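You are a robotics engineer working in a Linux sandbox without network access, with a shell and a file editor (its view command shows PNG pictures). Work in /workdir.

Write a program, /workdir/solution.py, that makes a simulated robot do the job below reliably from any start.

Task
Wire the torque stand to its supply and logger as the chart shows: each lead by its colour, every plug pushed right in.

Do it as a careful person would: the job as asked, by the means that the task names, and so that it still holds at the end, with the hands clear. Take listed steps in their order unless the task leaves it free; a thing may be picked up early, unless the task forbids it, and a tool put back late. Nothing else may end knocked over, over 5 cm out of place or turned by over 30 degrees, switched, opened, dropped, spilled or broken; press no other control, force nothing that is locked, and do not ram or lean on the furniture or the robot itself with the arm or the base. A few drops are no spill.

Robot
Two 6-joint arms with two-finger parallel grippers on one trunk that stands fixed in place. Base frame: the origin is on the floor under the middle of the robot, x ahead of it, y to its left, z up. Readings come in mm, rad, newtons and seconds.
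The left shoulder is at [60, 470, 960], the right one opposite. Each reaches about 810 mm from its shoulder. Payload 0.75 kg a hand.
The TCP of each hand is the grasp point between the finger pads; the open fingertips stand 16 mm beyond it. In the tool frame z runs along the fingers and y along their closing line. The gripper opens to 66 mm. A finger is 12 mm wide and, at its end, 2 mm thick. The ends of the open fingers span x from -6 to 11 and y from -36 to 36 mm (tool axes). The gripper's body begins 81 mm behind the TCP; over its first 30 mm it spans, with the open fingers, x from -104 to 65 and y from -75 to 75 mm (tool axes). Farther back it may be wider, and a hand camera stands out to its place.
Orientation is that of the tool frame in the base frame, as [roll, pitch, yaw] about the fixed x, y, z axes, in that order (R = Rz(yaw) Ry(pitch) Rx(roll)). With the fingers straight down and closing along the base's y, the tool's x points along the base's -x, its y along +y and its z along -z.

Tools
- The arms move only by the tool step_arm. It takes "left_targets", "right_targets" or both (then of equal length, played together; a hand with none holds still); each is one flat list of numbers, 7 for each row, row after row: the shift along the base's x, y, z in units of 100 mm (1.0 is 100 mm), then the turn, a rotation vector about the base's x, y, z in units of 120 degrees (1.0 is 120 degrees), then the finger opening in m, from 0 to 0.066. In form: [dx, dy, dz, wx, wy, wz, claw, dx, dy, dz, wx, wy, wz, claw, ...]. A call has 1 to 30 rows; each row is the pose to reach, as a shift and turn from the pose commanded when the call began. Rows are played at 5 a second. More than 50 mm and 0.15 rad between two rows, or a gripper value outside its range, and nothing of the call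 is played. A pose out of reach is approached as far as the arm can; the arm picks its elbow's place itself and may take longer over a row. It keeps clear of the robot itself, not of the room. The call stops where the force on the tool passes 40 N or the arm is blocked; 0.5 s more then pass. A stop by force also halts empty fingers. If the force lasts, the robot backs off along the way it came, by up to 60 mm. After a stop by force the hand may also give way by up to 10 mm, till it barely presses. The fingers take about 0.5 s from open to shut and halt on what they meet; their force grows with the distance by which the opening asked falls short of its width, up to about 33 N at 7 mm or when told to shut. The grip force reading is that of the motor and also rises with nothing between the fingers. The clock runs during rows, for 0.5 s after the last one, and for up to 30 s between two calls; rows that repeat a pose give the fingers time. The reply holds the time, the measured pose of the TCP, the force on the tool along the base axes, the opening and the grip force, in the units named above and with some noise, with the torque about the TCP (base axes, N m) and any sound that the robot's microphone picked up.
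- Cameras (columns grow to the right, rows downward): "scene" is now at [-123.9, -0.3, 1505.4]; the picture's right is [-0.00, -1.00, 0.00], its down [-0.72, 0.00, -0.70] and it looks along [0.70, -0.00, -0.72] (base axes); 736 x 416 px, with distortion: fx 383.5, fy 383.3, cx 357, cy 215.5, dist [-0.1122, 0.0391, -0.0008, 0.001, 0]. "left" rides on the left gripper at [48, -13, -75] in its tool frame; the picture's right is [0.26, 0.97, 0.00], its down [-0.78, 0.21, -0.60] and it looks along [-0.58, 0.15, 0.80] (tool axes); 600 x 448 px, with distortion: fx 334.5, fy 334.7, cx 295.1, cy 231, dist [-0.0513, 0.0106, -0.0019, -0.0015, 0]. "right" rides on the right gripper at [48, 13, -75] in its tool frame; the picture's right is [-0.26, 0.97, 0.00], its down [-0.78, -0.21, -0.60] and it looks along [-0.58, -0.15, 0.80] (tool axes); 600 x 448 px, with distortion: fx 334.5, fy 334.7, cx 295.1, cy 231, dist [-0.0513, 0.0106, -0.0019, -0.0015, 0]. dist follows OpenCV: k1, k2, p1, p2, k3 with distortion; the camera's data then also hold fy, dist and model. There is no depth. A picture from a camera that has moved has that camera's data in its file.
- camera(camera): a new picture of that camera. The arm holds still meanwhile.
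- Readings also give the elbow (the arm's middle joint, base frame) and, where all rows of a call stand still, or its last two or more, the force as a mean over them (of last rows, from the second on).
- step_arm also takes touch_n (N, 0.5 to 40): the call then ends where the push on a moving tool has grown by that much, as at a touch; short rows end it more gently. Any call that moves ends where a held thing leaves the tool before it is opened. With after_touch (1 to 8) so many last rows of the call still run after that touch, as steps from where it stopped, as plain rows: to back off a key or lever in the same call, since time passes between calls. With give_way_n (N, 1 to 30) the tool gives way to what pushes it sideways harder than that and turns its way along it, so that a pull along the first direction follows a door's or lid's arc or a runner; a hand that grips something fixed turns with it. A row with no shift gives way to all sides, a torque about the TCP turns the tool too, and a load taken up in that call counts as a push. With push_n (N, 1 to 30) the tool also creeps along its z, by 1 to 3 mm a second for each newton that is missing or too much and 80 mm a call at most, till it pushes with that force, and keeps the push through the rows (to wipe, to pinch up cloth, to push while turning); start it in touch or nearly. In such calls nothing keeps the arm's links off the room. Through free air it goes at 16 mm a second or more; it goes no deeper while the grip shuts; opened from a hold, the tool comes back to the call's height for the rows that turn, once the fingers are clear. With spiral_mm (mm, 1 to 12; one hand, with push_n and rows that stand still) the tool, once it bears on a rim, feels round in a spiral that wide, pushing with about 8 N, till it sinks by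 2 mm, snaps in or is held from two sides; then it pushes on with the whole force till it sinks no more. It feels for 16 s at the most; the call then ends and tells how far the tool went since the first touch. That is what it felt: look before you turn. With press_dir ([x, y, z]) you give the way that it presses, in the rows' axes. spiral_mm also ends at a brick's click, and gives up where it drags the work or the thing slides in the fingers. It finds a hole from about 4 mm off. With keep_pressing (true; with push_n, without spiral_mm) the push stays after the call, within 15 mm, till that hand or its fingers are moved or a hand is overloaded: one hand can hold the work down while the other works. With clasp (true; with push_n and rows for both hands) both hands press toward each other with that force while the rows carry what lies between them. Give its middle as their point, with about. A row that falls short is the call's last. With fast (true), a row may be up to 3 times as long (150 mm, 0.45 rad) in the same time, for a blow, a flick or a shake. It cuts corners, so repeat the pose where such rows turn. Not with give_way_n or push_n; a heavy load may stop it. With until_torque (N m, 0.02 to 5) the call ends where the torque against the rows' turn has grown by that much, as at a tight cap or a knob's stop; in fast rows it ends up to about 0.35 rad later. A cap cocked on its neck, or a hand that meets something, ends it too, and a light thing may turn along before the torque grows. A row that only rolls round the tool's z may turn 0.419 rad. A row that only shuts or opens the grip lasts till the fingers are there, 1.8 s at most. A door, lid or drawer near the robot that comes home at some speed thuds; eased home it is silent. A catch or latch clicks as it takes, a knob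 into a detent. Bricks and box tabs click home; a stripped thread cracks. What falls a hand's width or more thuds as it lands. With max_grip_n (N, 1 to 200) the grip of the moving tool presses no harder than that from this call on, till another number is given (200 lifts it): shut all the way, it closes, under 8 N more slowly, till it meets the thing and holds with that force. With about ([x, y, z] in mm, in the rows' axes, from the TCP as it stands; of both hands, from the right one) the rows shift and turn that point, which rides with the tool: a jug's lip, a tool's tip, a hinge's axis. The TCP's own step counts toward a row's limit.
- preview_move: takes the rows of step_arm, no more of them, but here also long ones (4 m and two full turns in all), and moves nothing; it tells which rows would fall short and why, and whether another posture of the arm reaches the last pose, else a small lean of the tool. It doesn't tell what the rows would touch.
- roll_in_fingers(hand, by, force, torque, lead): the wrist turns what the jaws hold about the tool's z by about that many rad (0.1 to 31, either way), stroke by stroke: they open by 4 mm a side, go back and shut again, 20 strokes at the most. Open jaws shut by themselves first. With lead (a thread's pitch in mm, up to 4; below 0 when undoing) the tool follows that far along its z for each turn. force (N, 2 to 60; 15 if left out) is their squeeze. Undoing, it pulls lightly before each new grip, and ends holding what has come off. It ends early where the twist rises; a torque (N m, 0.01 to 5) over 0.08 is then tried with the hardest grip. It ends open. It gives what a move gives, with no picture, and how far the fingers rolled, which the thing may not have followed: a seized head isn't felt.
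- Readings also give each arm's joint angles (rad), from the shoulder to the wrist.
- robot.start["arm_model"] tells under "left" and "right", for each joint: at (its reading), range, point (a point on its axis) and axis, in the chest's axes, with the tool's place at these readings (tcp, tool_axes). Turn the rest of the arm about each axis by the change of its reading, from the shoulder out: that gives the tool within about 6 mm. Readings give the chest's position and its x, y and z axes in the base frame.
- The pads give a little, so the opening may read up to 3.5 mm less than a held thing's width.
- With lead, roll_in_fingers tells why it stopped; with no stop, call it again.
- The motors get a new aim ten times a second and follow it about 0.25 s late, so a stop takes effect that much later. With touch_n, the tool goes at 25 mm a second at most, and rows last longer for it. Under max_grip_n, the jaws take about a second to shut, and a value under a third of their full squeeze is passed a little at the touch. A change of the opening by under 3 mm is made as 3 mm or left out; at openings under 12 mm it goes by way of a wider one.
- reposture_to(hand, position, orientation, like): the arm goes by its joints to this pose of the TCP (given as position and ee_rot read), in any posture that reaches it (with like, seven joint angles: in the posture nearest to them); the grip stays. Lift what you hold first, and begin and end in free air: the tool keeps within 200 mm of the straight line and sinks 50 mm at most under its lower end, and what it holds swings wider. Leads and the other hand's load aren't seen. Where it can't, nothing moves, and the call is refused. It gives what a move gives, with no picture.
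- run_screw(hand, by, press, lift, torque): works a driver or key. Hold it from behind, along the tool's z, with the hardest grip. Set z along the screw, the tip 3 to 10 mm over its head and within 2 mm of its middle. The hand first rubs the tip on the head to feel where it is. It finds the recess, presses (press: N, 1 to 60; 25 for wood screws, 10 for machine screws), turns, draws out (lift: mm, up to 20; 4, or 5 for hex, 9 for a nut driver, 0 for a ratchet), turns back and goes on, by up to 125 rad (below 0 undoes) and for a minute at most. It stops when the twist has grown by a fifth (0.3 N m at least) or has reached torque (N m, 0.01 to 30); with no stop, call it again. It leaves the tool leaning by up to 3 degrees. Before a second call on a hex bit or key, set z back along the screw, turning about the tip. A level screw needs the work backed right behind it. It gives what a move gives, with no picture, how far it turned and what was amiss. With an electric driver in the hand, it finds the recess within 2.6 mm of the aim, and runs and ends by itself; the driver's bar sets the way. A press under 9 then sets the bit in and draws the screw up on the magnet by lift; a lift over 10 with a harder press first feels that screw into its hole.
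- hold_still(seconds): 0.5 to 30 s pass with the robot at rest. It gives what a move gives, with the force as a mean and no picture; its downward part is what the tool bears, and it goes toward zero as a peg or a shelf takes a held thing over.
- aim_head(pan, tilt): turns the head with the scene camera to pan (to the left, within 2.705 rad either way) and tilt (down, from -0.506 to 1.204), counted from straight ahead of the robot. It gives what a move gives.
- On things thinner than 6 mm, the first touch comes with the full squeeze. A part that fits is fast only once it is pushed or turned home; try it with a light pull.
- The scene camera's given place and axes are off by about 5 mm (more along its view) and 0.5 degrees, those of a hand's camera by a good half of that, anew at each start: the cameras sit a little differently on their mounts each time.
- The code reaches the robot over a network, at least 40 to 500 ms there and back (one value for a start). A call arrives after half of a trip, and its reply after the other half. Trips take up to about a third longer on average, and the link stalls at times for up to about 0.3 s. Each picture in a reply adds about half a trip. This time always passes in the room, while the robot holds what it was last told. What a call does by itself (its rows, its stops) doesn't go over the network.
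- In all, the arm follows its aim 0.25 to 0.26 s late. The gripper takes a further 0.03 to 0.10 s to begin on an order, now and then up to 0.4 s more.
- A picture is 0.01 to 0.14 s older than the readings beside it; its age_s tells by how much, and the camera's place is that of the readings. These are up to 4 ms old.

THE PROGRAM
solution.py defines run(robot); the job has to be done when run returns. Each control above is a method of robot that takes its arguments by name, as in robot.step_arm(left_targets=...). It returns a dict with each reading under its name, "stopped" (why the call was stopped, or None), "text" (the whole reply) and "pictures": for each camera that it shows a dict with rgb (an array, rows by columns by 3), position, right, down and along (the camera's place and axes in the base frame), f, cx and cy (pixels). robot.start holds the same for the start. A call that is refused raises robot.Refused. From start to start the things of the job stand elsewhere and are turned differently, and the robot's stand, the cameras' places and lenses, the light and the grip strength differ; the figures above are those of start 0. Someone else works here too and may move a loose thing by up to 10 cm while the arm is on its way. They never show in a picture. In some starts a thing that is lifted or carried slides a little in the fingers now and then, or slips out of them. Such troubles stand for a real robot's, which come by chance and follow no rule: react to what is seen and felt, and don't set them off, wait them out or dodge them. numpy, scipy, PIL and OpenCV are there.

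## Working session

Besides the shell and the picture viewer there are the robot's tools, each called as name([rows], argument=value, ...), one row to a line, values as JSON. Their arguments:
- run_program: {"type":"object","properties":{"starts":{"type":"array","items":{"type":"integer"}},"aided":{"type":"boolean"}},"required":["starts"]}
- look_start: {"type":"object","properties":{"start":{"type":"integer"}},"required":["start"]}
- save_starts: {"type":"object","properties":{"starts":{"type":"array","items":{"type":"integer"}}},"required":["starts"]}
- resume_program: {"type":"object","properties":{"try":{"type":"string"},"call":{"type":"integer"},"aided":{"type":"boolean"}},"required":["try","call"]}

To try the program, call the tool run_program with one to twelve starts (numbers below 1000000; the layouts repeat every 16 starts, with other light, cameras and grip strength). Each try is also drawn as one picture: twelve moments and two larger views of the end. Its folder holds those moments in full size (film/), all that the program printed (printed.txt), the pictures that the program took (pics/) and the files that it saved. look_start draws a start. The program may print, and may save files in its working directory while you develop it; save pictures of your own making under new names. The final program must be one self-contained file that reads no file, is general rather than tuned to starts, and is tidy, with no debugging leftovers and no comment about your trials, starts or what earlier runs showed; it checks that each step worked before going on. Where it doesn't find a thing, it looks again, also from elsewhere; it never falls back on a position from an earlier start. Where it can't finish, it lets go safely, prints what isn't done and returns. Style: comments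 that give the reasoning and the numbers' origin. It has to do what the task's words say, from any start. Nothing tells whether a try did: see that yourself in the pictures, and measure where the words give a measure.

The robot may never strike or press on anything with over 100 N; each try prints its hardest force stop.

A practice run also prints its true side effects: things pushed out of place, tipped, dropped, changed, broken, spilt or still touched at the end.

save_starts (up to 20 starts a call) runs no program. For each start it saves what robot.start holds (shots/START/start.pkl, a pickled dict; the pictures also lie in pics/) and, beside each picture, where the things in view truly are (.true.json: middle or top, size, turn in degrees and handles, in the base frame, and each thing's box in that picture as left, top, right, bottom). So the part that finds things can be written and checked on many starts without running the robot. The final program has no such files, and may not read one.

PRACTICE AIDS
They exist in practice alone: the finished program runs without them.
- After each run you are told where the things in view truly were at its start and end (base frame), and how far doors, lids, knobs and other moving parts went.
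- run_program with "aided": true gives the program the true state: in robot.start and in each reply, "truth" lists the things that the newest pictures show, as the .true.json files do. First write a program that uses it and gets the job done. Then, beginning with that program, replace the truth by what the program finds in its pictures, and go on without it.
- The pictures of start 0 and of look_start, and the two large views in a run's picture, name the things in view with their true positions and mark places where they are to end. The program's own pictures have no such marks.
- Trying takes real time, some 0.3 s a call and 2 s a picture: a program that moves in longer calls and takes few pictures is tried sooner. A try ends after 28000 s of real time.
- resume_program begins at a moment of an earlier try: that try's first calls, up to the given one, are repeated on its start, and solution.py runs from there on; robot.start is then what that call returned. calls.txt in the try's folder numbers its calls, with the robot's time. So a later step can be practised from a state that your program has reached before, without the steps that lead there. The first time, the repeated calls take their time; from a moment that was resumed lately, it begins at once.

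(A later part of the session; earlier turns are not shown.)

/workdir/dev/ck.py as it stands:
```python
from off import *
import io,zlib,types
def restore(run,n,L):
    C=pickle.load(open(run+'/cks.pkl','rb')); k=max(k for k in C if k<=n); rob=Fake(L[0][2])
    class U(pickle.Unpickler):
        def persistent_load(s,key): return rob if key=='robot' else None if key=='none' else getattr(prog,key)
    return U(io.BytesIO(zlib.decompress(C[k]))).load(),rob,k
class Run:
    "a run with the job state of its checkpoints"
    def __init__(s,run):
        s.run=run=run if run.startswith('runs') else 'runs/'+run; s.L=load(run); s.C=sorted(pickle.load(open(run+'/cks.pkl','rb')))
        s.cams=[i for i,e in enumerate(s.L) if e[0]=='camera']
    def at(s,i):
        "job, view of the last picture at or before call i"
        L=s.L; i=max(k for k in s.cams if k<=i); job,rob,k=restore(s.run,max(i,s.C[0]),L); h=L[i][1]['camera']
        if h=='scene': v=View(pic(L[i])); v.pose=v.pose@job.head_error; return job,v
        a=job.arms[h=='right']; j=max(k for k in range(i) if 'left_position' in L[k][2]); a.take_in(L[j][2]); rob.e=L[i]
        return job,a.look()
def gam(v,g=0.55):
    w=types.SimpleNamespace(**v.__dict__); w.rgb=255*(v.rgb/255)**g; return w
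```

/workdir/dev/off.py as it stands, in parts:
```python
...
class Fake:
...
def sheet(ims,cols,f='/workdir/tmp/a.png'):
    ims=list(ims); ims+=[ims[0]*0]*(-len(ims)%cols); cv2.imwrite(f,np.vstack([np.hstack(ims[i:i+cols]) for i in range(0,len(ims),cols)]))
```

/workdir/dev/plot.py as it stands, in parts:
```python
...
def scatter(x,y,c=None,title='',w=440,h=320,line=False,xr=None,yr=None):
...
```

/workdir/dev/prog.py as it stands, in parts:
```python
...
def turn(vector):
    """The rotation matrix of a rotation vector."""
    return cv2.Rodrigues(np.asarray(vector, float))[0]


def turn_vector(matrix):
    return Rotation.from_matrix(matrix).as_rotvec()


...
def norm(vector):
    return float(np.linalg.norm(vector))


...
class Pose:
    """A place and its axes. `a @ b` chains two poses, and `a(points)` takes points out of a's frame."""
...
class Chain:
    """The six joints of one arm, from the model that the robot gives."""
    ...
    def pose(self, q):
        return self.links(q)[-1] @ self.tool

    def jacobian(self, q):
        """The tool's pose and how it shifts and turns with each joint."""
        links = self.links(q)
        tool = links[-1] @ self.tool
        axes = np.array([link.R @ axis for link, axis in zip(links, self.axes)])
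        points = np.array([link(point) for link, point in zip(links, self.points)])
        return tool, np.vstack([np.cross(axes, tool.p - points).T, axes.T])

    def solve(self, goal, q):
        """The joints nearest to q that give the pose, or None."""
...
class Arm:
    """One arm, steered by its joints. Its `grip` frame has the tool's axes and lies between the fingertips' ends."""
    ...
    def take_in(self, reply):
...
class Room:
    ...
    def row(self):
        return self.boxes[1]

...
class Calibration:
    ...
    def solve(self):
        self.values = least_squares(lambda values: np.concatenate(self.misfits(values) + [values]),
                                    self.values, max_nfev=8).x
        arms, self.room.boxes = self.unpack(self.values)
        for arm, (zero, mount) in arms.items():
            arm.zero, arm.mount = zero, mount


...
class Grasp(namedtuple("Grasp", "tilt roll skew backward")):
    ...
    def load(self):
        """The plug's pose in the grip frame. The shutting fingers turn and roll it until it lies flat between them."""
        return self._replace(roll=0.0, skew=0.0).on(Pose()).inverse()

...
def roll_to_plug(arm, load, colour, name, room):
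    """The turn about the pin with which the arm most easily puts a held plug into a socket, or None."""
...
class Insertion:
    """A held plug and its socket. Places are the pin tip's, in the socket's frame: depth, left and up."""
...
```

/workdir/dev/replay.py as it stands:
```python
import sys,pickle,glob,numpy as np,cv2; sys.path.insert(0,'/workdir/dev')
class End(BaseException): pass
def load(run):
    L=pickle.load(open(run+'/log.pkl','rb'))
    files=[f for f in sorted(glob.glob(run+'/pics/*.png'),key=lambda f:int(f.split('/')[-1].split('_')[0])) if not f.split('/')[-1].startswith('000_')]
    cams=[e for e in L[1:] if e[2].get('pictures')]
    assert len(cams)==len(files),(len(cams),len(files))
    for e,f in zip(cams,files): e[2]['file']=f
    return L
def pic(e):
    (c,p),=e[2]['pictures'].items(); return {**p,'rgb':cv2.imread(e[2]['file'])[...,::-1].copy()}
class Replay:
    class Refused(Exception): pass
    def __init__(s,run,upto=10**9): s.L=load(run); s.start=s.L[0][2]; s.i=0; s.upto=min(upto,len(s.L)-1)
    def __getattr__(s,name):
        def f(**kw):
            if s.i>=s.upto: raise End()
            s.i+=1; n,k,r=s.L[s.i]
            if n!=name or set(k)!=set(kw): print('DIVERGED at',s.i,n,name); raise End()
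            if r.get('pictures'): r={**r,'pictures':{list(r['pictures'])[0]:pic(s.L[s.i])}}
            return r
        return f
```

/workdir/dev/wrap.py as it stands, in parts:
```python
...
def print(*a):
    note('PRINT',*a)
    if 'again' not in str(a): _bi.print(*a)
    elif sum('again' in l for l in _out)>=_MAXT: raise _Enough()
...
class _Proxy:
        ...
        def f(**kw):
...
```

```bash
cd /workdir; cat runs/022_start0/out.txt; cat > dev/id3.py <<'P'
from id1 import *
run='runs/'+sys.argv[1]; L=pickle.load(open(run+'/log.pkl','rb')); a=Arm(Fake(L[0][2]),'left'); np.set_printoptions(formatter={'float':lambda v:'%5.1f'%v})
for i,(n,kw,r) in enumerate(L):
    if not i: continue
    q0=a.q; a.take_in(r)
    if n=='reposture_to': a.command=Pose(kw['position'],Rotation.from_euler('xyz',kw['orientation']).as_matrix())
    if n=='step_arm': row=np.reshape(kw['left_targets'],(-1,7))[-1]; a.command=Pose(a.command.p+row[:3]*100,turn(row[3:6]*np.radians(120))@a.command.R)
    c=a.chain.solve(a.command,a.q)
    if int(sys.argv[2])<=i<=int(sys.argv[3]): print(i,a.read_pose.p-a.command.p,1000*turn_vector(a.read_pose.R@a.command.R.T),'dq',(a.q-q0)*1000,'e',(c-a.q)*1000)
P
python3 dev/id3.py 022_start0 4 85
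```

```text
[3] A
[18] A2
[21] B
[53] C
[70] D
[85] E
[105] F
[125] G
[142] real 101.69 cpu 0.70
4 [ -5.9   1.6  -5.2] [ 13.3   8.5  -2.1] dq [ -9.2  10.1 -21.4   2.2   2.2 -20.2] e [ -9.4  -2.4 -13.6   2.0  -2.4  -8.1]
5 [ -4.5   2.2  -4.5] [ 11.5   7.5  -2.9] dq [-19.1  11.3 -21.2   6.6   0.0 -25.1] e [ -5.6  -0.7 -13.9   1.5  -0.1  -3.7]
6 [ -4.8   1.5  -5.0] [ 11.5   7.5  -2.9] dq [-13.6  15.1 -23.2   5.4   2.7 -18.6] e [ -7.0  -2.5 -12.9   2.3  -0.0  -5.7]
7 [ -4.2   2.1  -4.9] [ 11.5   8.5  -2.9] dq [ -2.3  -0.4  -0.1   1.8  -0.0  -3.4] e [ -4.7  -2.1 -12.9   0.5   0.0  -2.2]
8 [ -4.2   2.1  -4.9] [ 11.5   8.5  -2.9] dq [  0.0   0.0   0.0   0.0   0.0   0.0] e [ -4.7  -2.1 -12.9   0.5   0.0  -2.2]
9 [ -4.2   2.1  -4.9] [ 11.5   8.5  -2.9] dq [  0.0   0.0   0.0   0.0   0.0   0.0] e [ -4.7  -2.1 -12.9   0.5   0.0  -2.2]
10 [ -4.2   2.1  -4.9] [ 11.5   8.5  -2.9] dq [  0.0   0.0   0.0   0.0   0.0   0.0] e [ -4.7  -2.1 -12.9   0.5   0.0  -2.2]
11 [ -4.2   2.1  -4.9] [ 11.5   8.5  -2.9] dq [  0.0   0.0   0.0   0.0   0.0   0.0] e [ -4.7  -2.1 -12.9   0.5   0.0  -2.2]
12 [ -4.2   2.1  -4.9] [ 11.5   8.5  -2.9] dq [  0.0   0.0   0.0   0.0   0.0   0.0] e [ -4.7  -2.1 -12.9   0.5   0.0  -2.2]
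13 [ -4.2   2.1  -4.9] [ 11.5   8.5  -2.9] dq [  0.0   0.0   0.0   0.0   0.0   0.0] e [ -4.7  -2.1 -12.9   0.5   0.0  -2.2]
14 [ -4.2   2.1  -4.9] [ 11.5   8.5  -2.9] dq [  0.0   0.0   0.0   0.0   0.0   0.0] e [ -4.7  -2.1 -12.9   0.5   0.0  -2.2]
15 [ -4.2   2.1  -4.9] [ 11.5   8.5  -2.9] dq [  0.0   0.0   0.0   0.0   0.0   0.0] e [ -4.7  -2.1 -12.9   0.5   0.0  -2.2]
16 [ -4.2   2.1  -4.9] [ 11.5   8.5  -2.9] dq [  0.0   0.0   0.0   0.0   0.0   0.0] e [ -4.7  -2.1 -12.9   0.5   0.0  -2.2]
17 [ -4.2   2.1  -4.9] [ 11.5   8.5  -2.9] dq [  0.0   0.0   0.0   0.0   0.0   0.0] e [ -4.7  -2.1 -12.9   0.5   0.0  -2.2]
18 [ -4.2   2.1  -4.9] [ 11.5   8.5  -2.9] dq [  0.0   0.0   0.0   0.0   0.0   0.0] e [ -4.7  -2.1 -12.9   0.5   0.0  -2.2]
19 [ -4.1   2.1  -4.9] [ 11.5   8.5  -2.9] dq [ -0.2   0.2  -0.3   0.1   0.0  -0.3] e [ -4.5  -2.3 -12.6   0.4  -0.0  -2.0]
20 [ -4.1   2.1  -4.9] [ 11.5   8.5  -2.9] dq [  0.0   0.0   0.0   0.0   0.0   0.0] e [ -4.5  -2.3 -12.6   0.4  -0.0  -2.0]
21 [ -4.1   2.0  -4.9] [ 11.5   8.5  -0.7] dq [  0.4   0.6  -1.0  -0.3   1.3   2.5] e [ -4.9  -2.9 -11.6   0.8  -1.3  -4.4]
22 [ -3.8   1.9  -5.7] [ 13.3   8.5  -2.1] dq [ -2.0   4.3  -4.0  -0.3   0.2  -3.6] e [ -4.7  -5.4 -10.3   1.8  -1.1  -3.4]
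23 [ -3.8   3.0  -6.6] [ 14.2   8.5  -1.7] dq [ -3.1   1.1   1.6  -0.9  -2.6  -1.5] e [ -3.5  -4.8 -14.8   3.5   1.9  -4.5]
24 [ -4.7   3.1  -6.6] [ 14.2   8.5  -1.7] dq [ -0.3  -0.1   0.1   0.0  -0.1  -0.3] e [ -5.0  -3.0 -17.8   4.2   2.5  -6.7]
25 [ -4.5   2.0  -6.2] [ 13.3   8.5  -2.1] dq [ -1.0   3.4  -7.3   2.0   2.3  -3.4] e [ -5.9  -4.7 -13.3   3.0   0.6  -5.9]
26 [ -5.0   2.5  -6.2] [ 13.3   8.5  -2.1] dq [ -1.6  -0.3   0.5   0.2  -0.7  -1.6] e [ -6.1  -2.7 -16.7   3.5   1.8  -6.8]
27 [ -4.5   2.3  -6.8] [ 13.3   8.5  -2.1] dq [ -2.5   4.0  -4.4   0.6  -0.5  -2.8] e [ -5.4  -5.0 -15.2   3.7   2.7  -6.6]
28 [ -4.1   2.1  -6.3] [ 13.3   8.5  -2.1] dq [ -2.3   2.0  -5.3   1.6   2.2  -4.2] e [ -5.0  -5.3 -12.8   2.9   0.9  -4.9]
29 [ -3.9   3.2  -6.3] [ 13.3   8.5   0.1] dq [ -3.5  -0.1   0.2   0.2  -0.5  -1.3] e [ -3.3  -3.4 -15.9   3.5   1.9  -6.2]
30 [ -4.4   3.0  -6.0] [ 11.5   8.5  -0.7] dq [ -1.2  -0.1  -1.0   1.7  -1.2  -2.5] e [ -3.9  -1.6 -17.8   2.6   3.6  -6.2]
31 [ -4.0   3.3  -5.6] [ 11.5   8.5  -0.7] dq [ -3.0   1.1  -3.3   1.4   1.1  -4.3] e [ -2.8  -0.9 -17.4   2.0   3.0  -4.4]
32 [ -4.2   2.8  -5.5] [ 10.5   8.5  -1.1] dq [ -1.0   1.9  -3.6   1.3   0.3  -2.3] e [ -3.5  -1.1 -16.7   1.5   3.1  -4.6]
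33 [ -3.6   2.3  -5.0] [ 10.5   8.5  -1.1] dq [ -2.2   3.1  -7.2   1.8   3.0  -4.4] e [ -3.1  -2.4 -12.5   0.5   0.7  -2.7]
34 [ -3.2   2.6  -4.5] [ 10.5   8.5  -1.1] dq [ -2.9   1.0  -3.5   1.5   1.4  -4.4] e [ -2.0  -1.6 -12.0  -0.2  -0.2  -0.8]
35 [ -2.9   3.2  -5.5] [ 11.5   8.5  -2.9] dq [ -3.1   2.6  -0.6  -0.1  -2.8  -4.2] e [ -0.7  -2.4 -14.4   0.8   3.0   0.9]
36 [ -3.4   3.0  -5.1] [ 11.5   8.5  -2.9] dq [ -0.6   0.7  -2.7   0.8   1.6  -1.7] e [ -1.8  -1.4 -14.7   0.8   1.9   0.0]
37 [ -2.4   2.7  -5.8] [ 11.5   8.5  -2.9] dq [ -3.1   5.3  -6.4   1.0  -0.1  -3.9] e [ -0.4  -4.9 -11.3   0.6   2.6   1.4]
38 [ -2.8   2.6  -6.0] [ 11.5   8.5  -2.9] dq [ -0.9   1.6  -2.0   0.3   0.0  -1.2] e [ -1.3  -4.7 -12.4   1.1   3.1   0.0]
39 [ -3.5   2.9  -6.0] [ 11.5   8.5  -2.9] dq [ -0.9  -0.2   0.3   0.2  -0.4  -1.0] e [ -2.1  -2.8 -15.7   1.7   4.0  -1.5]
40 [ -3.5   2.1  -6.2] [ 11.5   8.5  -2.9] dq [ -0.7   3.9  -5.9   0.8   1.6  -1.7] e [ -3.2  -4.9 -12.8   1.7   3.0  -2.3]
41 [ -3.0   2.6  -5.5] [ 11.5   8.5  -2.9] dq [ -3.3   0.4  -3.4   1.7   1.6  -5.1] e [ -1.6  -3.5 -12.5   0.8   1.9   0.2]
42 [ -3.9   3.0  -6.2] [ 11.5  10.5  -1.9] dq [ -1.3   1.0   0.4   2.0  -0.5  -1.1] e [ -2.1  -2.7 -16.0  -0.3   3.0  -1.2]
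43 [ -3.8   2.8  -6.3] [ 11.5   9.5  -2.9] dq [ -1.4   2.2  -3.1  -0.4  -0.4  -2.3] e [ -2.4  -3.0 -16.0   0.9   4.0  -1.4]
44 [ -2.4   3.2  -6.3] [ 11.5   9.5  -2.9] dq [ -4.8   3.4  -5.8   1.8   0.6  -6.3] e [  0.6  -4.6 -13.2  -0.1   4.0   2.4]
45 [ -3.1   3.2  -6.3] [ 11.5   9.5  -0.7] dq [ -0.3   0.9  -1.6  -0.2   1.2   1.7] e [ -0.8  -3.7 -14.8   0.9   3.4  -1.8]
46 [ -3.8   3.6  -6.9] [ 11.5   9.5  -0.7] dq [ -1.1   0.6   1.3  -0.4  -2.1  -0.2] e [ -1.5  -2.5 -19.2   2.1   6.0  -4.1]
47 [ -4.4   3.0  -6.3] [ 11.5   9.5  -0.7] dq [  0.1   1.1  -4.2   1.0   2.9  -1.4] e [ -3.3  -1.7 -18.1   2.0   3.7  -5.2]
48 [ -3.6   2.3  -6.0] [  9.6   9.5  -3.6] dq [ -2.9   3.1  -6.5   3.4  -0.4  -7.9] e [ -2.1  -3.0 -14.8  -0.6   4.8   0.2]
49 [ -2.7   2.8  -5.9] [  9.6   9.5  -3.6] dq [ -4.0   2.2  -4.1   1.5   0.5  -5.2] e [  0.1  -3.4 -13.8  -1.3   4.9   2.9]
50 [ -3.6   2.9  -5.9] [  9.6   9.5  -3.6] dq [ -0.3  -0.0   0.1   0.1  -0.1  -0.3] e [ -1.3  -1.5 -17.1  -0.5   5.7   0.7]
51 [ -4.2   3.6  -6.9] [ 11.5   9.5  -2.9] dq [ -1.1   1.6   1.0  -1.8  -1.0   0.9] e [ -1.9  -1.2 -21.3   2.1   7.4  -2.6]
52 [ -2.7   3.6 -20.9] [ 37.7  26.4   0.5] dq [ 89.7 -43.4 123.7 -36.2 -12.9 124.6] e [ -0.3 -44.0  -0.8  -1.3  -1.2   0.3]
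53 [ -4.3   3.7  -9.3] [ 16.3  12.5  -2.9] dq [-35.8  -3.0 -36.7  12.5  -0.9 -48.9] e [ -2.5  -8.3 -18.2   1.5   5.8  -2.5]
54 [ -4.1   3.0  -7.4] [ 13.3   8.5  -4.1] dq [ -2.6  -0.1  -6.0  -0.7   0.2  -3.9] e [ -3.6  -4.8 -17.9   3.7   6.3  -3.8]
55 [ -3.5   3.2  -6.3] [ 11.5   8.5  -2.9] dq [ -5.4   1.5  -6.8   3.6   1.8  -7.1] e [ -1.8  -2.9 -16.8   1.7   5.3  -1.8]
56 [ -4.1   2.5  -5.9] [  9.6   7.5  -3.6] dq [ -1.8   2.2  -5.0   1.1  -0.3  -3.3] e [ -3.7  -1.7 -17.5   2.2   6.5  -3.6]
57 [ -4.7   2.1  -5.6] [  9.6   8.5  -3.6] dq [ -2.4   3.0  -6.5   2.9   2.8  -5.1] e [ -4.9  -1.2 -16.9   0.9   4.6  -3.6]
58 [ -4.2   2.2  -5.8] [ 11.5   8.5  -0.7] dq [ -3.9   5.7  -8.8   0.4   4.1  -2.8] e [ -4.6  -3.4 -13.9   2.1   1.4  -5.9]
59 [ -4.0   1.6  -6.2] [  9.6   8.5  -1.4] dq [ -3.7   4.9  -6.8   2.4  -1.4  -5.6] e [ -4.5  -4.8 -13.1   1.2   3.8  -5.4]
60 [ -4.3   2.0  -5.8] [  9.6   8.5  -1.4] dq [ -3.6   1.4  -3.9   1.6   1.1  -5.1] e [ -4.5  -2.7 -15.1   1.3   3.7  -5.3]
61 [ -3.9   1.0  -6.8] [ 11.5   8.5  -2.9] dq [ -2.6   8.6 -10.8   0.7   2.2  -5.5] e [ -5.4  -7.7 -10.3   2.2   2.6  -4.9]
62 [ -3.9   1.5  -6.8] [ 11.5   8.5  -2.9] dq [ -4.2   2.4  -4.0   1.4   0.1  -5.4] e [ -4.7  -6.5 -12.3   2.4   3.5  -4.6]
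63 [ -4.5   2.4  -7.0] [ 11.5   8.5  -2.9] dq [ -3.7   0.8  -0.5   0.7  -1.5  -3.8] e [ -4.5  -3.7 -17.9   3.3   6.1  -5.8]
64 [ -4.4   2.3  -6.6] [ 11.5   8.5  -2.9] dq [ -3.6   3.3  -7.2   2.1   2.4  -5.8] e [ -4.5  -3.4 -16.9   2.9   4.9  -5.0]
65 [ -3.9   1.8  -6.6] [  9.6   8.5  -1.4] dq [ -4.0   5.1  -8.7   2.7   0.9  -4.5] e [ -3.9  -4.8 -14.4   1.9   5.2  -5.5]
66 [ -2.4   1.7  -6.2] [  9.6   8.5  -3.6] dq [ -6.2   5.6 -11.1   3.6   2.2 -11.7] e [ -1.2  -6.7  -9.6  -0.1   4.1   1.2]
67 [ -3.5   2.1  -6.0] [  9.6   8.5  -3.6] dq [ -2.1   0.4  -1.5   0.8   0.3  -2.8] e [ -2.5  -3.4 -14.4   0.7   5.1  -1.0]
68 [ -3.5   2.4  -7.2] [ 11.5   8.5  -2.9] dq [ -3.3   5.8  -5.4  -0.6   0.3  -2.6] e [ -2.7  -5.5 -15.4   2.9   6.1  -3.5]
69 [ -0.9   4.1 -20.4] [ 37.7  26.4   0.5] dq [ 84.8 -46.9 126.3 -33.9 -13.4 118.2] e [  3.8 -44.8   2.4  -2.7  -2.1   5.9]
70 [ -3.5   2.3  -8.0] [ 16.3  10.5  -2.9] dq [-30.6  -1.7 -41.2  10.4   3.2 -43.6] e [ -3.6 -10.3 -10.4   2.1   0.8  -2.2]
71 [ -4.1   2.5  -6.7] [ 14.3  10.5  -3.7] dq [ -3.5  -1.3  -2.9   3.2   0.6  -6.6] e [ -3.9  -5.6 -13.2   0.4   1.0  -0.7]
72 [ -3.0   2.4  -5.7] [ 11.5   9.5  -2.9] dq [ -5.9   2.6  -7.9   2.9   0.4  -7.1] e [ -1.7  -4.8 -11.0  -0.9   1.4   1.2]
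73 [ -3.9   2.1  -4.7] [ 11.5   9.5  -2.9] dq [ -1.6   0.9  -5.4   1.9   3.6  -4.0] e [ -3.7  -2.3 -11.4  -1.2  -1.3   0.2]
74 [ -2.5   1.2  -5.3] [  9.6   9.5  -2.4] dq [ -5.4   8.2 -11.4   3.0  -0.3  -6.8] e [ -2.0  -7.0  -5.7  -2.6  -0.1   1.9]
75 [ -3.1   2.5  -5.5] [ 11.5   9.5  -1.7] dq [ -3.8   0.7  -0.4  -0.4   0.3  -3.1] e [ -1.8  -4.2 -11.2  -0.6   0.6  -0.0]
76 [ -3.0   2.3  -5.0] [  9.6   9.5  -2.4] dq [ -4.1   2.4  -5.9   3.1   0.1  -6.8] e [ -1.3  -3.1 -11.2  -2.1   1.5   1.7]
77 [ -4.0   1.8  -5.6] [ 11.5   9.5  -1.7] dq [ -0.6   4.8  -5.8  -0.6   2.6  -0.4] e [ -4.3  -4.3 -11.4   0.2  -0.1  -2.9]
78 [ -3.7   2.7  -5.4] [ 11.5   9.5  -1.7] dq [ -5.3   1.7  -3.6   1.8  -0.1  -6.7] e [ -2.5  -2.4 -13.8   0.0   1.0  -1.3]
79 [ -3.7   2.3  -6.2] [ 11.5   9.5  -2.9] dq [ -3.1   5.5  -6.3   1.2  -0.7  -5.0] e [ -3.0  -4.3 -13.5   0.5   2.8  -1.4]
80 [ -4.0   2.8  -5.8] [ 11.5   9.5  -2.9] dq [ -3.7   1.2  -3.6   1.6   1.0  -5.2] e [ -2.8  -1.9 -16.0   0.5   2.9  -1.2]
81 [ -3.6   2.3  -6.4] [ 11.5   9.5  -1.7] dq [ -3.4   6.6  -8.9   1.2   1.4  -3.5] e [ -2.9  -4.9 -13.2   0.9   2.6  -2.7]
82 [ -3.0   3.2  -6.5] [ 13.3   9.5  -0.9] dq [ -5.2   3.7  -6.0   0.7   2.1  -6.0] e [ -1.1  -4.9 -13.5   1.9   1.7  -1.8]
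83 [ -3.4   2.4  -5.2] [  9.6   9.5  -3.6] dq [ -2.9   0.7  -6.1   5.0   0.0  -8.6] e [ -1.7  -1.9 -13.6  -1.4   2.9   1.8]
84 [ -3.1   2.5  -6.6] [ 11.5   9.5  -2.9] dq [ -3.6   7.1  -6.8  -0.5   0.3  -2.9] e [ -1.5  -5.3 -13.1   0.7   3.8  -0.3]
85 [ -3.7   2.1  -6.0] [ 11.5   9.5  -2.9] dq [ -1.8   2.5  -6.6   1.7   3.2  -4.0] e [ -3.1  -4.1 -12.9   0.6   1.9  -1.2]
```

```bash
cd /workdir; python3 dev/id3.py 022_start0 86 142 | awk 'NR%2==0 || NR>42' | cut -c1-150; python3 - <<'P'
import pickle
L=pickle.load(open('/workdir/runs/022_start0/log.pkl','rb'))
for i in (22,23,24,25,26): print(L[i][2]['left_ee_rot'],L[i][2]['left_joint angles'],L[i][2]['time'])
P
```

```text
87 [ -3.5   2.1  -5.4] [  9.6   8.5  -3.6] dq [-49.6  10.5 -70.1  20.5   4.9 -70.3] e [ -2.5  -2.4 -13.8   0.2   3.6  -0.2]
89 [ -3.5   2.8  -5.5] [  9.6   8.5  -3.6] dq [-49.1  10.1 -69.2  20.3   4.5 -69.6] e [ -1.6  -1.0 -16.6   0.5   5.2   0.1]
91 [ -3.0   1.6  -6.7] [ 11.5   8.5  -2.9] dq [-43.4  16.2 -73.2  16.2   5.9 -60.9] e [ -2.9  -7.4 -10.1   1.9   2.9  -2.1]
93 [ -3.6   2.5  -7.4] [ 11.5   8.5  -2.9] dq [-48.4  15.9 -74.4  20.1   6.4 -68.7] e [ -2.7  -5.4 -16.3   3.2   6.8  -3.9]
95 [ -4.6   2.9  -6.4] [ 11.5   8.5  -2.9] dq [-46.1  10.7 -72.2  20.6   9.8 -67.8] e [ -3.9  -1.0 -19.9   3.2   5.8  -4.8]
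97 [ -2.6   2.1  -6.4] [ 11.5   8.5  -2.9] dq [-45.6  20.8 -80.3  17.5   7.5 -64.6] e [ -1.5  -6.5 -10.5   1.4   2.9  -0.4]
99 [ -4.5   2.9  -5.7] [ 11.5   9.5  -2.9] dq [-50.4   7.4 -65.1  21.2   5.4 -71.0] e [ -3.4  -0.4 -18.2   1.2   3.2  -2.3]
101 [ -3.4   2.3  -7.3] [ 11.5   8.5  -2.9] dq [-45.1  20.5 -80.2  18.7   8.2 -65.0] e [ -2.6  -6.0 -14.8   2.9   6.0  -3.4]
103 [ -3.8   1.6  -5.6] [ 11.5   8.5  -2.9] dq [-44.9  13.9 -80.5  22.1  15.1 -69.1] e [ -4.3  -4.2 -11.5   1.6   0.7  -2.6]
105 [ -3.8   2.5  -5.6] [ 11.5   8.5  -2.9] dq [-49.6   9.6 -73.6  22.0  11.0 -72.7] e [ -3.0  -2.2 -15.0   1.8   2.5  -2.0]
107 [ -4.6   3.3  -4.1] [ 11.5   7.5  -2.9] dq [-46.0   3.2 -67.0  18.9  11.2 -67.2] e [ -3.6   3.7 -19.6   2.7   1.6  -2.8]
109 [ -4.2   2.5  -4.8] [ 11.5   9.5  -2.9] dq [-43.9  15.5 -75.2  18.3   8.7 -63.6] e [ -3.4  -0.4 -14.7   0.1   0.0  -0.6]
111 [ -5.8   3.3  -5.7] [ 11.5   8.5  -2.9] dq [-49.0   8.5 -62.8  18.5   2.3 -67.0] e [ -5.4   3.2 -24.5   3.7   5.6  -6.6]
113 [ -3.1   3.3  -5.9] [ 11.5   8.5  -2.9] dq [-49.8  11.6 -74.0  20.5   9.2 -71.4] e [ -0.7  -2.1 -16.2   1.7   4.3  -0.1]
115 [ -3.2   2.5  -5.1] [ 11.5   8.5  -2.9] dq [-44.0   9.1 -69.0  17.3   8.4 -63.0] e [ -2.0  -2.5 -12.5   0.9   0.9   0.2]
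117 [ -2.4   3.3  -6.0] [ 11.5   8.5  -2.9] dq [-48.8  13.5 -73.6  18.4   7.0 -68.3] e [  0.5  -3.6 -14.1   1.2   4.1   1.5]
119 [ -3.7   2.4  -4.9] [ 11.5   8.5  -2.9] dq [-44.6   9.0 -67.7  16.9   7.1 -63.0] e [ -3.0  -1.5 -13.5   1.1   0.5  -0.9]
121 [ -2.2   1.0  -6.7] [ 11.5   9.5  -2.9] dq [-45.9  13.4 -74.4  19.2   9.3 -66.4] e [ -2.1 -10.5  -4.6  -0.2   0.5   0.8]
123 [ -2.9   1.4  -5.8] [ 11.5   8.5  -2.9] dq [-48.4  14.2 -76.4  21.2   9.8 -70.5] e [ -3.0  -6.7  -8.1   1.0   0.2  -0.8]
125 [ -2.3   2.1  -5.2] [ 11.5   9.5  -2.9] dq [-54.4  11.8 -74.1  23.4   8.3 -77.5] e [ -0.7  -5.5  -7.5  -1.2  -1.0   3.3]
127 [ -4.1   3.7  -8.6] [ 20.0  12.5  -1.4] dq [-28.8  -1.3 -32.3   7.3  -0.3 -37.0] e [ -3.2  -9.3 -13.9   2.4  -1.3  -2.8]
128 [ -3.9   2.7  -6.2] [ 15.2   8.5  -1.3] dq [ -2.6  -0.8  -6.8   0.4   0.4  -3.1] e [ -4.4  -5.1 -12.7   3.5  -0.9  -4.8]
129 [ -3.5   2.6  -5.6] [ 13.3   8.5  -2.1] dq [ -4.8   2.4  -6.3   3.3   0.1  -7.8] e [ -3.2  -4.1 -12.2   1.8  -0.2  -2.1]
130 [ -4.0   2.2  -5.4] [ 11.5   8.5  -2.9] dq [ -2.8   2.2  -4.5   2.4  -0.7  -4.8] e [ -4.1  -2.9 -13.4   1.0   1.4  -2.4]
131 [ -3.5   2.6  -5.2] [  9.6   8.5  -2.4] dq [ -5.5   2.3  -4.7   2.7  -1.2  -6.5] e [ -2.2  -1.7 -14.5  -0.1   3.5  -1.0]
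132 [ -3.8   2.9  -5.9] [ 11.5   8.5  -1.7] dq [ -3.0   4.3  -4.5  -0.4   1.1  -2.6] e [ -2.9  -2.5 -15.9   1.9   3.3  -3.5]
133 [ -3.5   2.5  -5.4] [  9.6   8.5  -2.4] dq [ -4.2   3.2  -7.3   3.3   0.5  -7.2] e [ -2.3  -2.2 -14.5   0.2   3.8  -1.3]
134 [ -3.6   2.7  -6.4] [ 11.5   8.5  -2.9] dq [ -3.3   5.2  -4.9  -0.2   0.1  -3.9] e [ -2.6  -3.8 -15.5   2.0   4.7  -2.5]
135 [ -3.5   2.4  -5.5] [  9.6   8.5  -3.6] dq [ -3.9   2.0  -6.9   3.5   1.3  -7.3] e [ -2.3  -2.3 -14.7   0.1   4.4  -0.2]
136 [ -3.3   2.6  -5.6] [ 11.5   8.5  -2.9] dq [ -3.6   4.5  -7.3   0.6   3.1  -4.6] e [ -2.2  -3.2 -13.5   1.1   2.3  -0.7]
137 [ -4.0   1.8  -5.8] [ 11.5   8.5  -2.9] dq [ -1.2   4.5  -6.8   1.0   1.8  -2.5] e [ -4.5  -4.0 -12.8   1.7   1.7  -3.2]
138 [ -3.6   2.9  -6.0] [ 11.5   8.5  -2.9] dq [ -5.7   2.1  -2.8   1.5  -1.3  -6.5] e [ -2.2  -2.5 -16.1   1.9   4.1  -1.8]
139 [ -3.4   1.6  -5.7] [  9.6   8.5  -2.4] dq [ -2.5   5.8 -10.9   3.1   2.5  -4.7] e [ -3.2  -4.6 -11.4   0.4   2.7  -2.1]
140 [ -3.6   2.2  -5.6] [  9.6   8.5  -3.6] dq [ -4.1   1.5  -3.0   1.6  -0.4  -6.4] e [ -2.6  -2.4 -14.6   0.4   4.3  -0.7]
141 [ -4.2   2.4  -5.5] [  9.6   8.5  -3.6] dq [ -2.7   1.9  -3.7   1.2   0.7  -3.8] e [ -3.3  -0.7 -17.2   0.9   4.9  -1.9]
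142 [ -3.4   2.8  -5.5] [ 11.5   8.5  -2.9] dq [ -4.8   5.1  -8.8   1.1   3.6  -6.2] e [ -1.9  -2.1 -14.7   1.5   2.6  -0.7]
[-3.14, 0.386, 3.14] [0.941, 0.415, 0.0, 1.677, -0.412, 0.855, 1.182] 31.7
[-3.141, 0.386, 3.14] [0.937, 0.417, 0.0, 1.677, -0.412, 0.855, 1.178] 32.5
[-3.141, 0.386, 3.14] [0.937, 0.417, 0.0, 1.677, -0.412, 0.855, 1.178] 33.4
[-3.14, 0.386, 3.14] [0.937, 0.421, 0.0, 1.672, -0.41, 0.855, 1.175] 34.2
[-3.14, 0.386, 3.14] [0.935, 0.421, 0.0, 1.672, -0.41, 0.855, 1.175] 35.0
```

```bash
cd /workdir; cat > /tmp/q.py <<'P'
from off import *
for run in ('021_start6','021_start0'):
  L=pickle.load(open(f'/workdir/runs/{run}/log.pkl','rb')); rob=Fake(L[0][2])
  for h in ('left','right'):
    Q=np.array([e[2][h+'_joint angles'] for e in L if h+'_joint angles' in e[2]])[:,Chain.USED]; out=[]
    for j in range(6):
        u=np.unique(Q[:,j]); ss=np.arange(0.00115,0.006,0.0000002); m=np.array([np.mean(np.exp(2j*np.pi*u/s)) for s in ss]); k=np.abs(m).argmax(); out.append('%.6f(%.2f,%.2f)'%(ss[k],abs(m[k]),np.angle(m[k])/2/np.pi))
    print(run,h,*out)
L=pickle.load(open(f'/workdir/runs/022_start0/log.pkl','rb')); a=Arm(Fake(L[0][2]),'left')
for i in range(21,40):
    r=L[i][2]; q=np.array(r['left_joint angles'])[Chain.USED]; print(q*1000,a.chain.pose(q).p-r['left_position'])
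P
cd dev; PYTHONPATH=$PYTHONPATH:. python3 /tmp/q.py
```

```text
021_start6 left 0.002342(0.55,0.01) 0.002341(0.54,0.03) 0.002342(0.57,-0.03) 0.001745(0.54,0.01) 0.002342(0.54,-0.05) 0.002342(0.52,-0.01)
021_start6 right 0.001745(0.55,0.03) 0.001745(0.57,0.01) 0.002342(0.55,-0.08) 0.002341(0.57,-0.01) 0.002342(0.57,-0.01) 0.002342(0.51,-0.02)
021_start0 left 0.002342(0.52,0.02) 0.002342(0.53,0.02) 0.002342(0.54,-0.05) 0.002342(0.51,-0.01) 0.002342(0.54,-0.00) 0.002342(0.57,0.02)
021_start0 right 0.002342(0.57,0.03) 0.002342(0.56,-0.02) 0.002342(0.59,0.00) 0.001745(0.56,0.01) 0.002342(0.55,-0.02) 0.001745(0.56,-0.02)
[ 944.  412. 1682. -412.  855. 1183.] [-0.22 -0.15 -0.02]
[ 941.  415. 1677. -412.  855. 1182.] [ 0.37 -0.2   0.86]
[ 937.  417. 1677. -412.  855. 1178.] [0.68 0.16 0.8 ]
[ 937.  417. 1677. -412.  855. 1178.] [0.58 0.06 0.8 ]
[ 937.  421. 1672. -410.  855. 1175.] [-0.09 -0.03 -0.11]
[ 935.  421. 1672. -410.  855. 1175.] [ 0.12  0.14 -0.11]
[ 934.  424. 1669. -410.  853. 1171.] [-0.44 -0.29  0.02]
[ 930.  426. 1665. -408.  853. 1168.] [ 0.01  0.2  -0.33]
[ 927.  426. 1663. -407.  853. 1164.] [ 0.13 -0.48  0.23]
[ 927.  426. 1662. -407.  853. 1162.] [-0.17 -0.55  0.24]
[ 923.  428. 1660. -405.  853. 1159.] [-0.12 -0.01 -0.62]
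[ 922.  428. 1656. -403.  855. 1157.] [-0.17  0.02  0.34]
[ 920.  433. 1648. -401.  859. 1152.] [-0.26  0.03 -0.36]
[ 916.  433. 1644. -401.  859. 1147.] [0.55 0.05 0.37]
[ 915.  436. 1642. -400.  859. 1143.] [-0.28 -0.59  0.47]
[ 913.  436. 1641. -400.  859. 1141.] [0.13 0.04 0.38]
[ 911.  442. 1635. -398.  859. 1138.] [-0.52 -0.26 -0.11]
[ 909.  443. 1632. -398.  859. 1138.] [ 0.14 -0.18  0.53]
[ 908.  443. 1632. -398.  859. 1136.] [ 0.19 -0.14  0.53]
```

```bash
cd /workdir; cat > /tmp/q.py <<'P'
from ck import *
R=Run('021_start6'); job,rob,k=restore(R.run,214,R.L); print(k)
rp=Replay(R.run,upto=240); rp.i=k
for a in job.arms: a.robot=rp
arm=job.arms[0]; np.set_printoptions(formatter={'float':lambda v:'%6.1f'%v})
mv=Arm.move
def move(s,path,learn=1.0,**o):
    q0=s.q; m,h=s.slack_middle.copy(),s.slack_half.copy(); mv(s,path,learn,**o); print(rp.i,'want',(path[-1]-q0)*1000,'got',(s.q-q0)*1000,'lo',(m-h)[:3]*1000,'hi',(m+h)[:3]*1000)
Arm.move=move
try: Insertion(arm,'red','STAND MOTOR',roll_to_plug(arm,arm.load,'red','STAND MOTOR',job.room),job.room).run()
except End: pass
P
cd dev; sed -i 's#^def load(run):#def load(run):\n    run=run if run.startswith("/") else "/workdir/"+run#' replay.py; cd ..; PYTHONPATH=$PYTHONPATH:dev python3 /tmp/q.py
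```

```text
214
216 want [ 558.3  308.9 -589.1 -905.8  -66.4 3185.4] got [ 556.7  311.6 -589.2 -909.1  -63.9 3186.0] lo [  -3.1  -28.7  -12.2] hi [   3.7   -5.4    2.5]
218 want [ -35.5   44.9  -96.4   59.2   10.3  -91.8] got [ -38.8   44.1  -89.8   61.8    7.3  -94.9] lo [  -3.1  -28.9  -12.2] hi [   3.7   -6.5    2.5]
219 want [ -12.6   24.1  -52.8    9.9   20.0  -25.8] got [ -13.2   26.8  -54.1   15.3   19.7  -30.5] lo [  -1.8  -28.9  -14.8] hi [   4.0   -6.2    1.8]
221 want [ -18.4   -1.4   -0.9   30.8  -24.5  -25.5] got [ -17.2   -1.0   -2.3   27.3  -28.0  -23.2] lo [  -1.6  -29.1  -14.3] hi [   4.1   -7.3    1.9]
222 want [  -4.6    5.2   -9.6    6.5    7.8   -8.8] got [  -5.6    7.7  -11.3   10.1    8.5  -14.1] lo [  -2.3  -29.1  -13.5] hi [   3.9   -7.3    2.1]
223 want [  -1.8    2.1   -7.3   -1.3    2.9    0.3] got [  -2.3    5.5  -15.0    1.3    9.4   -6.6] lo [  -1.7  -29.5  -12.5] hi [   4.0   -8.8    2.4]
224 want [  -2.3    1.1   -1.4   -0.3   -2.8    1.8] got [  -0.2    6.7  -10.4    5.0    7.4   -0.0] lo [  -1.7  -29.5  -12.5] hi [   4.0   -8.8    2.4]
227 want [  11.1  -18.1   35.9   -9.0  -14.2   20.3] got [  12.2   -1.2   34.8   -8.7   -7.2   21.3] lo [  -1.7  -29.5  -12.5] hi [   4.0   -8.8    2.4]
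228 want [ -15.7  -32.4   31.0    1.6  -32.9  -13.7] got [ -14.6  -14.5   32.1    5.0  -27.0  -12.1] lo [  -1.7  -29.5  -12.5] hi [   4.0   -8.8    2.4]
229 want [  -4.6  -12.4  -12.1   -0.4   -1.5   -8.1] got [  -5.0   -4.0  -10.9   -3.2   -3.2  -14.0] lo [  -2.4  -38.5  -12.6] hi [   3.9  -11.0    1.7]
230 want [  -2.5   -3.9  -10.0    5.1    5.2    0.7] got [  -4.5   -0.1  -10.4    3.9    6.9    6.2] lo [  -2.2  -43.5  -13.3] hi [   3.9  -12.3    1.6]
231 want [  -0.7    0.6   -8.5    3.5    1.9  -10.6] got [  -0.7    1.0   -2.1    3.0    2.2   -2.7] lo [  -2.2  -43.5  -13.3] hi [   3.9  -12.3    1.6]
235 want [  11.5  -18.3   36.2   -9.8  -14.3   21.4] got [  14.2  -14.3   35.9  -16.3   -9.3   28.3] lo [  -2.2  -43.5  -13.3] hi [   3.9  -12.3    1.6]
236 want [  -5.4    0.1  -14.7   12.0    0.2  -19.5] got [  -5.8   -0.8  -13.4    9.2   -1.7  -14.6] lo [  -2.2  -43.5  -13.3] hi [   3.9  -12.3    1.6]
237 want [  -3.1    6.4  -12.1    5.8    6.1  -11.5] got [  -2.9    5.2  -20.7    9.7   14.5  -14.0] lo [  -2.0  -43.5  -14.0] hi [   4.0  -12.3    1.4]
238 want [  -3.0    5.7   -0.2   -1.5   -4.8   -2.6] got [  -2.7    4.7   -2.6   -2.0   -0.6    1.1] lo [  -2.1  -43.3   -8.9] hi [   3.9  -11.6    2.7]
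239 want [  -3.0    5.5   -6.6    2.8   -0.6   -8.8] got [  -0.9    3.0   -3.5    3.6   -0.3   -5.3] lo [  -2.1  -43.3   -8.9] hi [   3.9  -11.6    2.7]
```

```bash
cd /workdir; cat > dev/id4.py <<'P'
from off import *
from plot import *
def levers(ch,q):
    links=ch.links(q); axes=np.array([l.R@a for l,a in zip(links,ch.axes)]); pts=np.array([l(p) for l,p in zip(links,ch.points)]); tool=links[-1]@ch.tool
    masses=[(2,pts[2]),(4,pts[4]),(6,tool((0,0,-130)))]
    return np.array([np.cross(axes,m-pts)[:,2]*(np.arange(6)<k) for k,m in masses]).T/1000   # joint x mass
def samples(run):
    L=pickle.load(open(run+'/log.pkl','rb')); rob=Fake(L[0][2]); A={h:Arm(rob,h) for h in ('left','right')}; out=[]
    for i,(n,kw,r) in enumerate(L):
        if n=='reposture_to':
            a=A[kw['hand']]; a.take_in(r); a.command=Pose(kw['position'],Rotation.from_euler('xyz',kw['orientation']).as_matrix())
        if n!='step_arm': continue
        h='left' if 'left_targets' in kw else 'right'; a=A[h]; q0=a.q; a.take_in(r); rows=np.reshape(kw[h+'_targets'],(-1,7)); c0=a.command
        P=[c0]+[Pose(c0.p+row[:3]*100,turn(row[3:6]*np.radians(120))@c0.R) for row in rows]; a.command=P[-1]
        if bool(r['stopped']) or 'out of reach' in r['text']: a.command=a.read_pose; continue
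        if 'touch_n' in kw: continue
        c=a.chain.solve(a.command,a.q); prev=[p for p in P if norm(p.p-P[-1].p)>1e-3]
        if c is None or not prev: continue
        c1=a.chain.solve(prev[-1],c)
        if c1 is None: continue
        dq=a.q-q0; moved=(np.abs(dq)>0.012)&((c-c1)*np.sign(dq)>0.003)
        if norm(a.force)>12 : continue
        out.append(dict(run=run,i=i,hand=h,q=a.q,e=c-a.q,way=np.sign(dq)*moved,speed=(c-c1),lev=levers(a.chain,a.q),dq=dq))
    return out
if __name__=='__main__':
    S=sum((samples(r) for r in sorted(glob.glob('runs/021_*'))),[]); pickle.dump(S,open('tmp/S.pkl','wb'))
    ims=[]
    for j in range(6):
        s=[d for d in S if d['way'][j]]; ims.append(scatter([d['lev'][j]@[1,1,1] for d in s],[d['e'][j] for d in s],[d['way'][j] for d in s],str(j)))
    sheet(ims,3)
P
PYTHONPATH=$PYTHONPATH:dev python3 dev/id4.py
```

```text
(no output)
```

View /workdir/tmp/a.png

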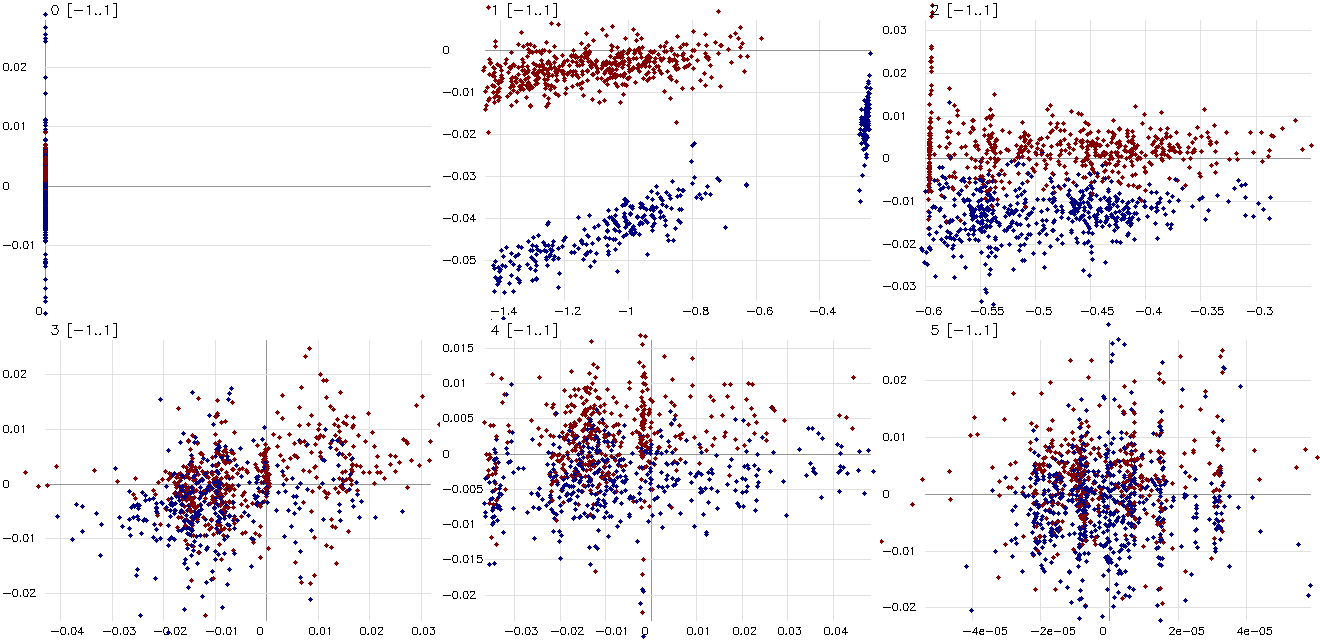

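```bash
cd /workdir; cat > dev/id5.py <<'P'
from id4 import *
S=pickle.load(open('tmp/S.pkl','rb')); np.set_printoptions(formatter={'float':lambda v:'%6.1f'%v})
def fit(Xs,y):
    Xs=np.array(Xs); y=np.array(y); w=np.ones(len(y))
    for _ in range(8): b=np.linalg.lstsq(Xs*w[:,None],y*w,rcond=None)[0]; r=y-Xs@b; w=1/np.sqrt(1+(r/3)**2)
    return b,1.48*np.median(np.abs(r))
def feats(d,j):
    w=d['way'][j]; L=d['lev'][j]
    if j==1: return [1,w,L.sum(),w*L.sum()]
    return [1,w,L.sum(),w*abs(L.sum())] if j in (2,3,4) else [1,w]
for j in range(6):
    s=[d for d in S if d['way'][j] and d['q'][1]>0]; print(j,*fit([feats(d,j) for d in s],[d['e'][j]*1000 for d in s]))
s=[d for d in S if d['way'][1] and d['q'][1]>0]; print(*fit([[1,d['way'][1],*d['lev'][1],*(d['way'][1]*d['lev'][1])] for d in s],[d['e'][1]*1000 for d in s]))
for run in sorted({d['run'] for d in S}):
  for h in ('left','right'):
    o=[]
    for j in range(6):
        s=[d for d in S if d['way'][j] and d['run']==run and d['hand']==h and d['q'][1]>0]
        b,r=fit([([1,d['way'][j]] if j!=1 else np.array([1,d['way'][j]])*-d['lev'][1].sum()/1.2) for d in s],[d['e'][j]*1000 for d in s]); o.append('%5.1f±%4.1f(%.1f)'%(*b,r))
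    print(run[-7:],h[0],*o)
P
PYTHONPATH=$PYTHONPATH:dev python3 dev/id5.py
```

```text
0 [  -0.1    2.6] 1.952965881304065
1 [  -2.6    8.3   19.2  -10.5] 3.1975550269589723
2 [  -1.5    5.1    7.9    4.4] 4.20918921967268
3 [  -0.3    0.3  120.7   77.6] 5.254850516192217
4 [  -0.3    2.9   49.6    9.9] 4.289676285424034
5 [   1.0    2.4] 6.271538244343579
[  -2.0    7.9   23.6   -4.4   41.2  -10.2    2.3  -23.8] 3.2427067855269622
_start0 l  -0.6± 2.1(2.9) -26.0±21.8(3.8)  -3.9± 7.2(5.9)  -0.7± 2.6(8.1)  -1.2± 3.2(5.3)   0.2± 2.3(9.0)
_start0 r  -0.2± 2.0(2.4) -27.9±23.2(4.9)  -4.0± 5.3(4.7)  -0.3± 1.2(4.6)  -1.7± 2.4(4.8)   0.4± 1.8(5.6)
_start1 l  -0.5± 2.5(1.6) -25.9±23.2(3.0)  -4.8± 6.5(3.1)  -1.2± 2.0(5.2)  -0.5± 3.1(2.7)   1.5± 1.2(7.2)
_start1 r   0.3± 2.8(2.3) -25.5±20.9(2.4)  -4.7± 7.5(3.3)  -1.9± 1.6(5.0)  -1.2± 2.3(3.5)   1.8± 2.8(5.2)
start12 l  -0.5± 2.4(1.9) -26.1±22.0(3.7)  -5.4± 6.7(2.8)  -2.5± 2.4(5.7)   0.6± 3.8(3.7)  -0.4± 4.1(6.4)
start12 r  -0.4± 2.2(2.0) -25.4±20.4(3.1)  -5.4± 6.7(3.7)  -2.1± 2.7(5.9)  -0.9± 2.7(4.3)   2.9± 2.6(6.2)
_start5 l  -0.2± 2.8(0.8) -26.2±21.2(1.9)  -5.6± 6.7(3.6)  -2.5± 3.8(4.5)  -0.7± 4.2(3.5)   0.7± 4.3(4.2)
_start5 r   0.4± 3.5(1.7) -26.1±21.1(2.5)  -4.8± 7.2(2.6)  -3.0± 1.1(4.1)   0.1± 3.8(4.3)   1.2± 2.8(4.7)
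_start6 l   0.1± 2.8(1.4) -25.5±19.3(3.6)  -5.3± 8.0(3.9)  -1.3± 1.6(4.5)  -1.3± 2.2(4.6)   0.4± 1.6(5.5)
_start6 r   0.4± 2.8(1.4) -26.0±22.0(2.6)  -5.3± 7.0(4.7)   0.2± 1.9(5.1)   0.3± 2.8(4.6)   0.8± 2.1(6.7)
_start8 l   0.1± 2.7(2.5) -26.2±23.1(3.2)  -7.6± 9.4(3.7)  -0.9± 1.0(4.2)   0.7± 2.5(4.0)   1.1± 3.0(7.1)
_start8 r   0.2± 2.1(2.5) -25.0±22.1(4.2)  -6.2± 9.1(5.2)  -0.9± 0.7(5.9)   0.5± 1.3(5.1)   1.2± 0.2(6.5)
```

```bash
cd /workdir; cat > dev/id6.py <<'P'
from id4 import *
def model(d):
    L=-d['lev'][1].sum(); mid=np.array([0,-2.6-19.2*L,-5.3,0,-.7,.5]); mid[3]=120*d['lev'][3].sum(); half=np.array([2.6,8.3+10.5*L,7.2,1.8,3,2.4])
    return (mid+half*d['way'])/1000
if __name__=='__main__':
    S=pickle.load(open('tmp/S.pkl','rb')); run='runs/'+sys.argv[1]; L=pickle.load(open(run+'/log.pkl','rb')); h=sys.argv[2]; ch=Chain(L[0][2],h)
    s=[d for d in S if d['run']==run and d['hand']==h and d['way'][1] and d['way'][2] and d['q'][1]>0 and d['i']<int(sys.argv[3])]
    res=np.array([ch.jacobian(d['q'])[1]@(d['e']-model(d)) for d in s])*[1,1,1,1000,1000,1000]
    rp=[i for i,e in enumerate(L) if e[0]=='reposture_to']; st=[i for i,e in enumerate(L) if e[2].get('stopped')]; print('reset',rp,'stops',st)
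    sheet([scatter([d['i'] for d in s],res[:,k],[np.searchsorted(rp,d['i'])%2 for d in s],'xyzXYZ'[k],w=660,h=260,line=True) for k in (0,3,1,4,2,5)],2)
P
PYTHONPATH=$PYTHONPATH:dev python3 dev/id6.py 021_start0 left 700
```

```text
reset [2, 4, 34, 61, 124, 144, 198, 237, 282, 306, 364, 407, 450, 495, 509, 586, 631, 676, 690, 700] stops []
```

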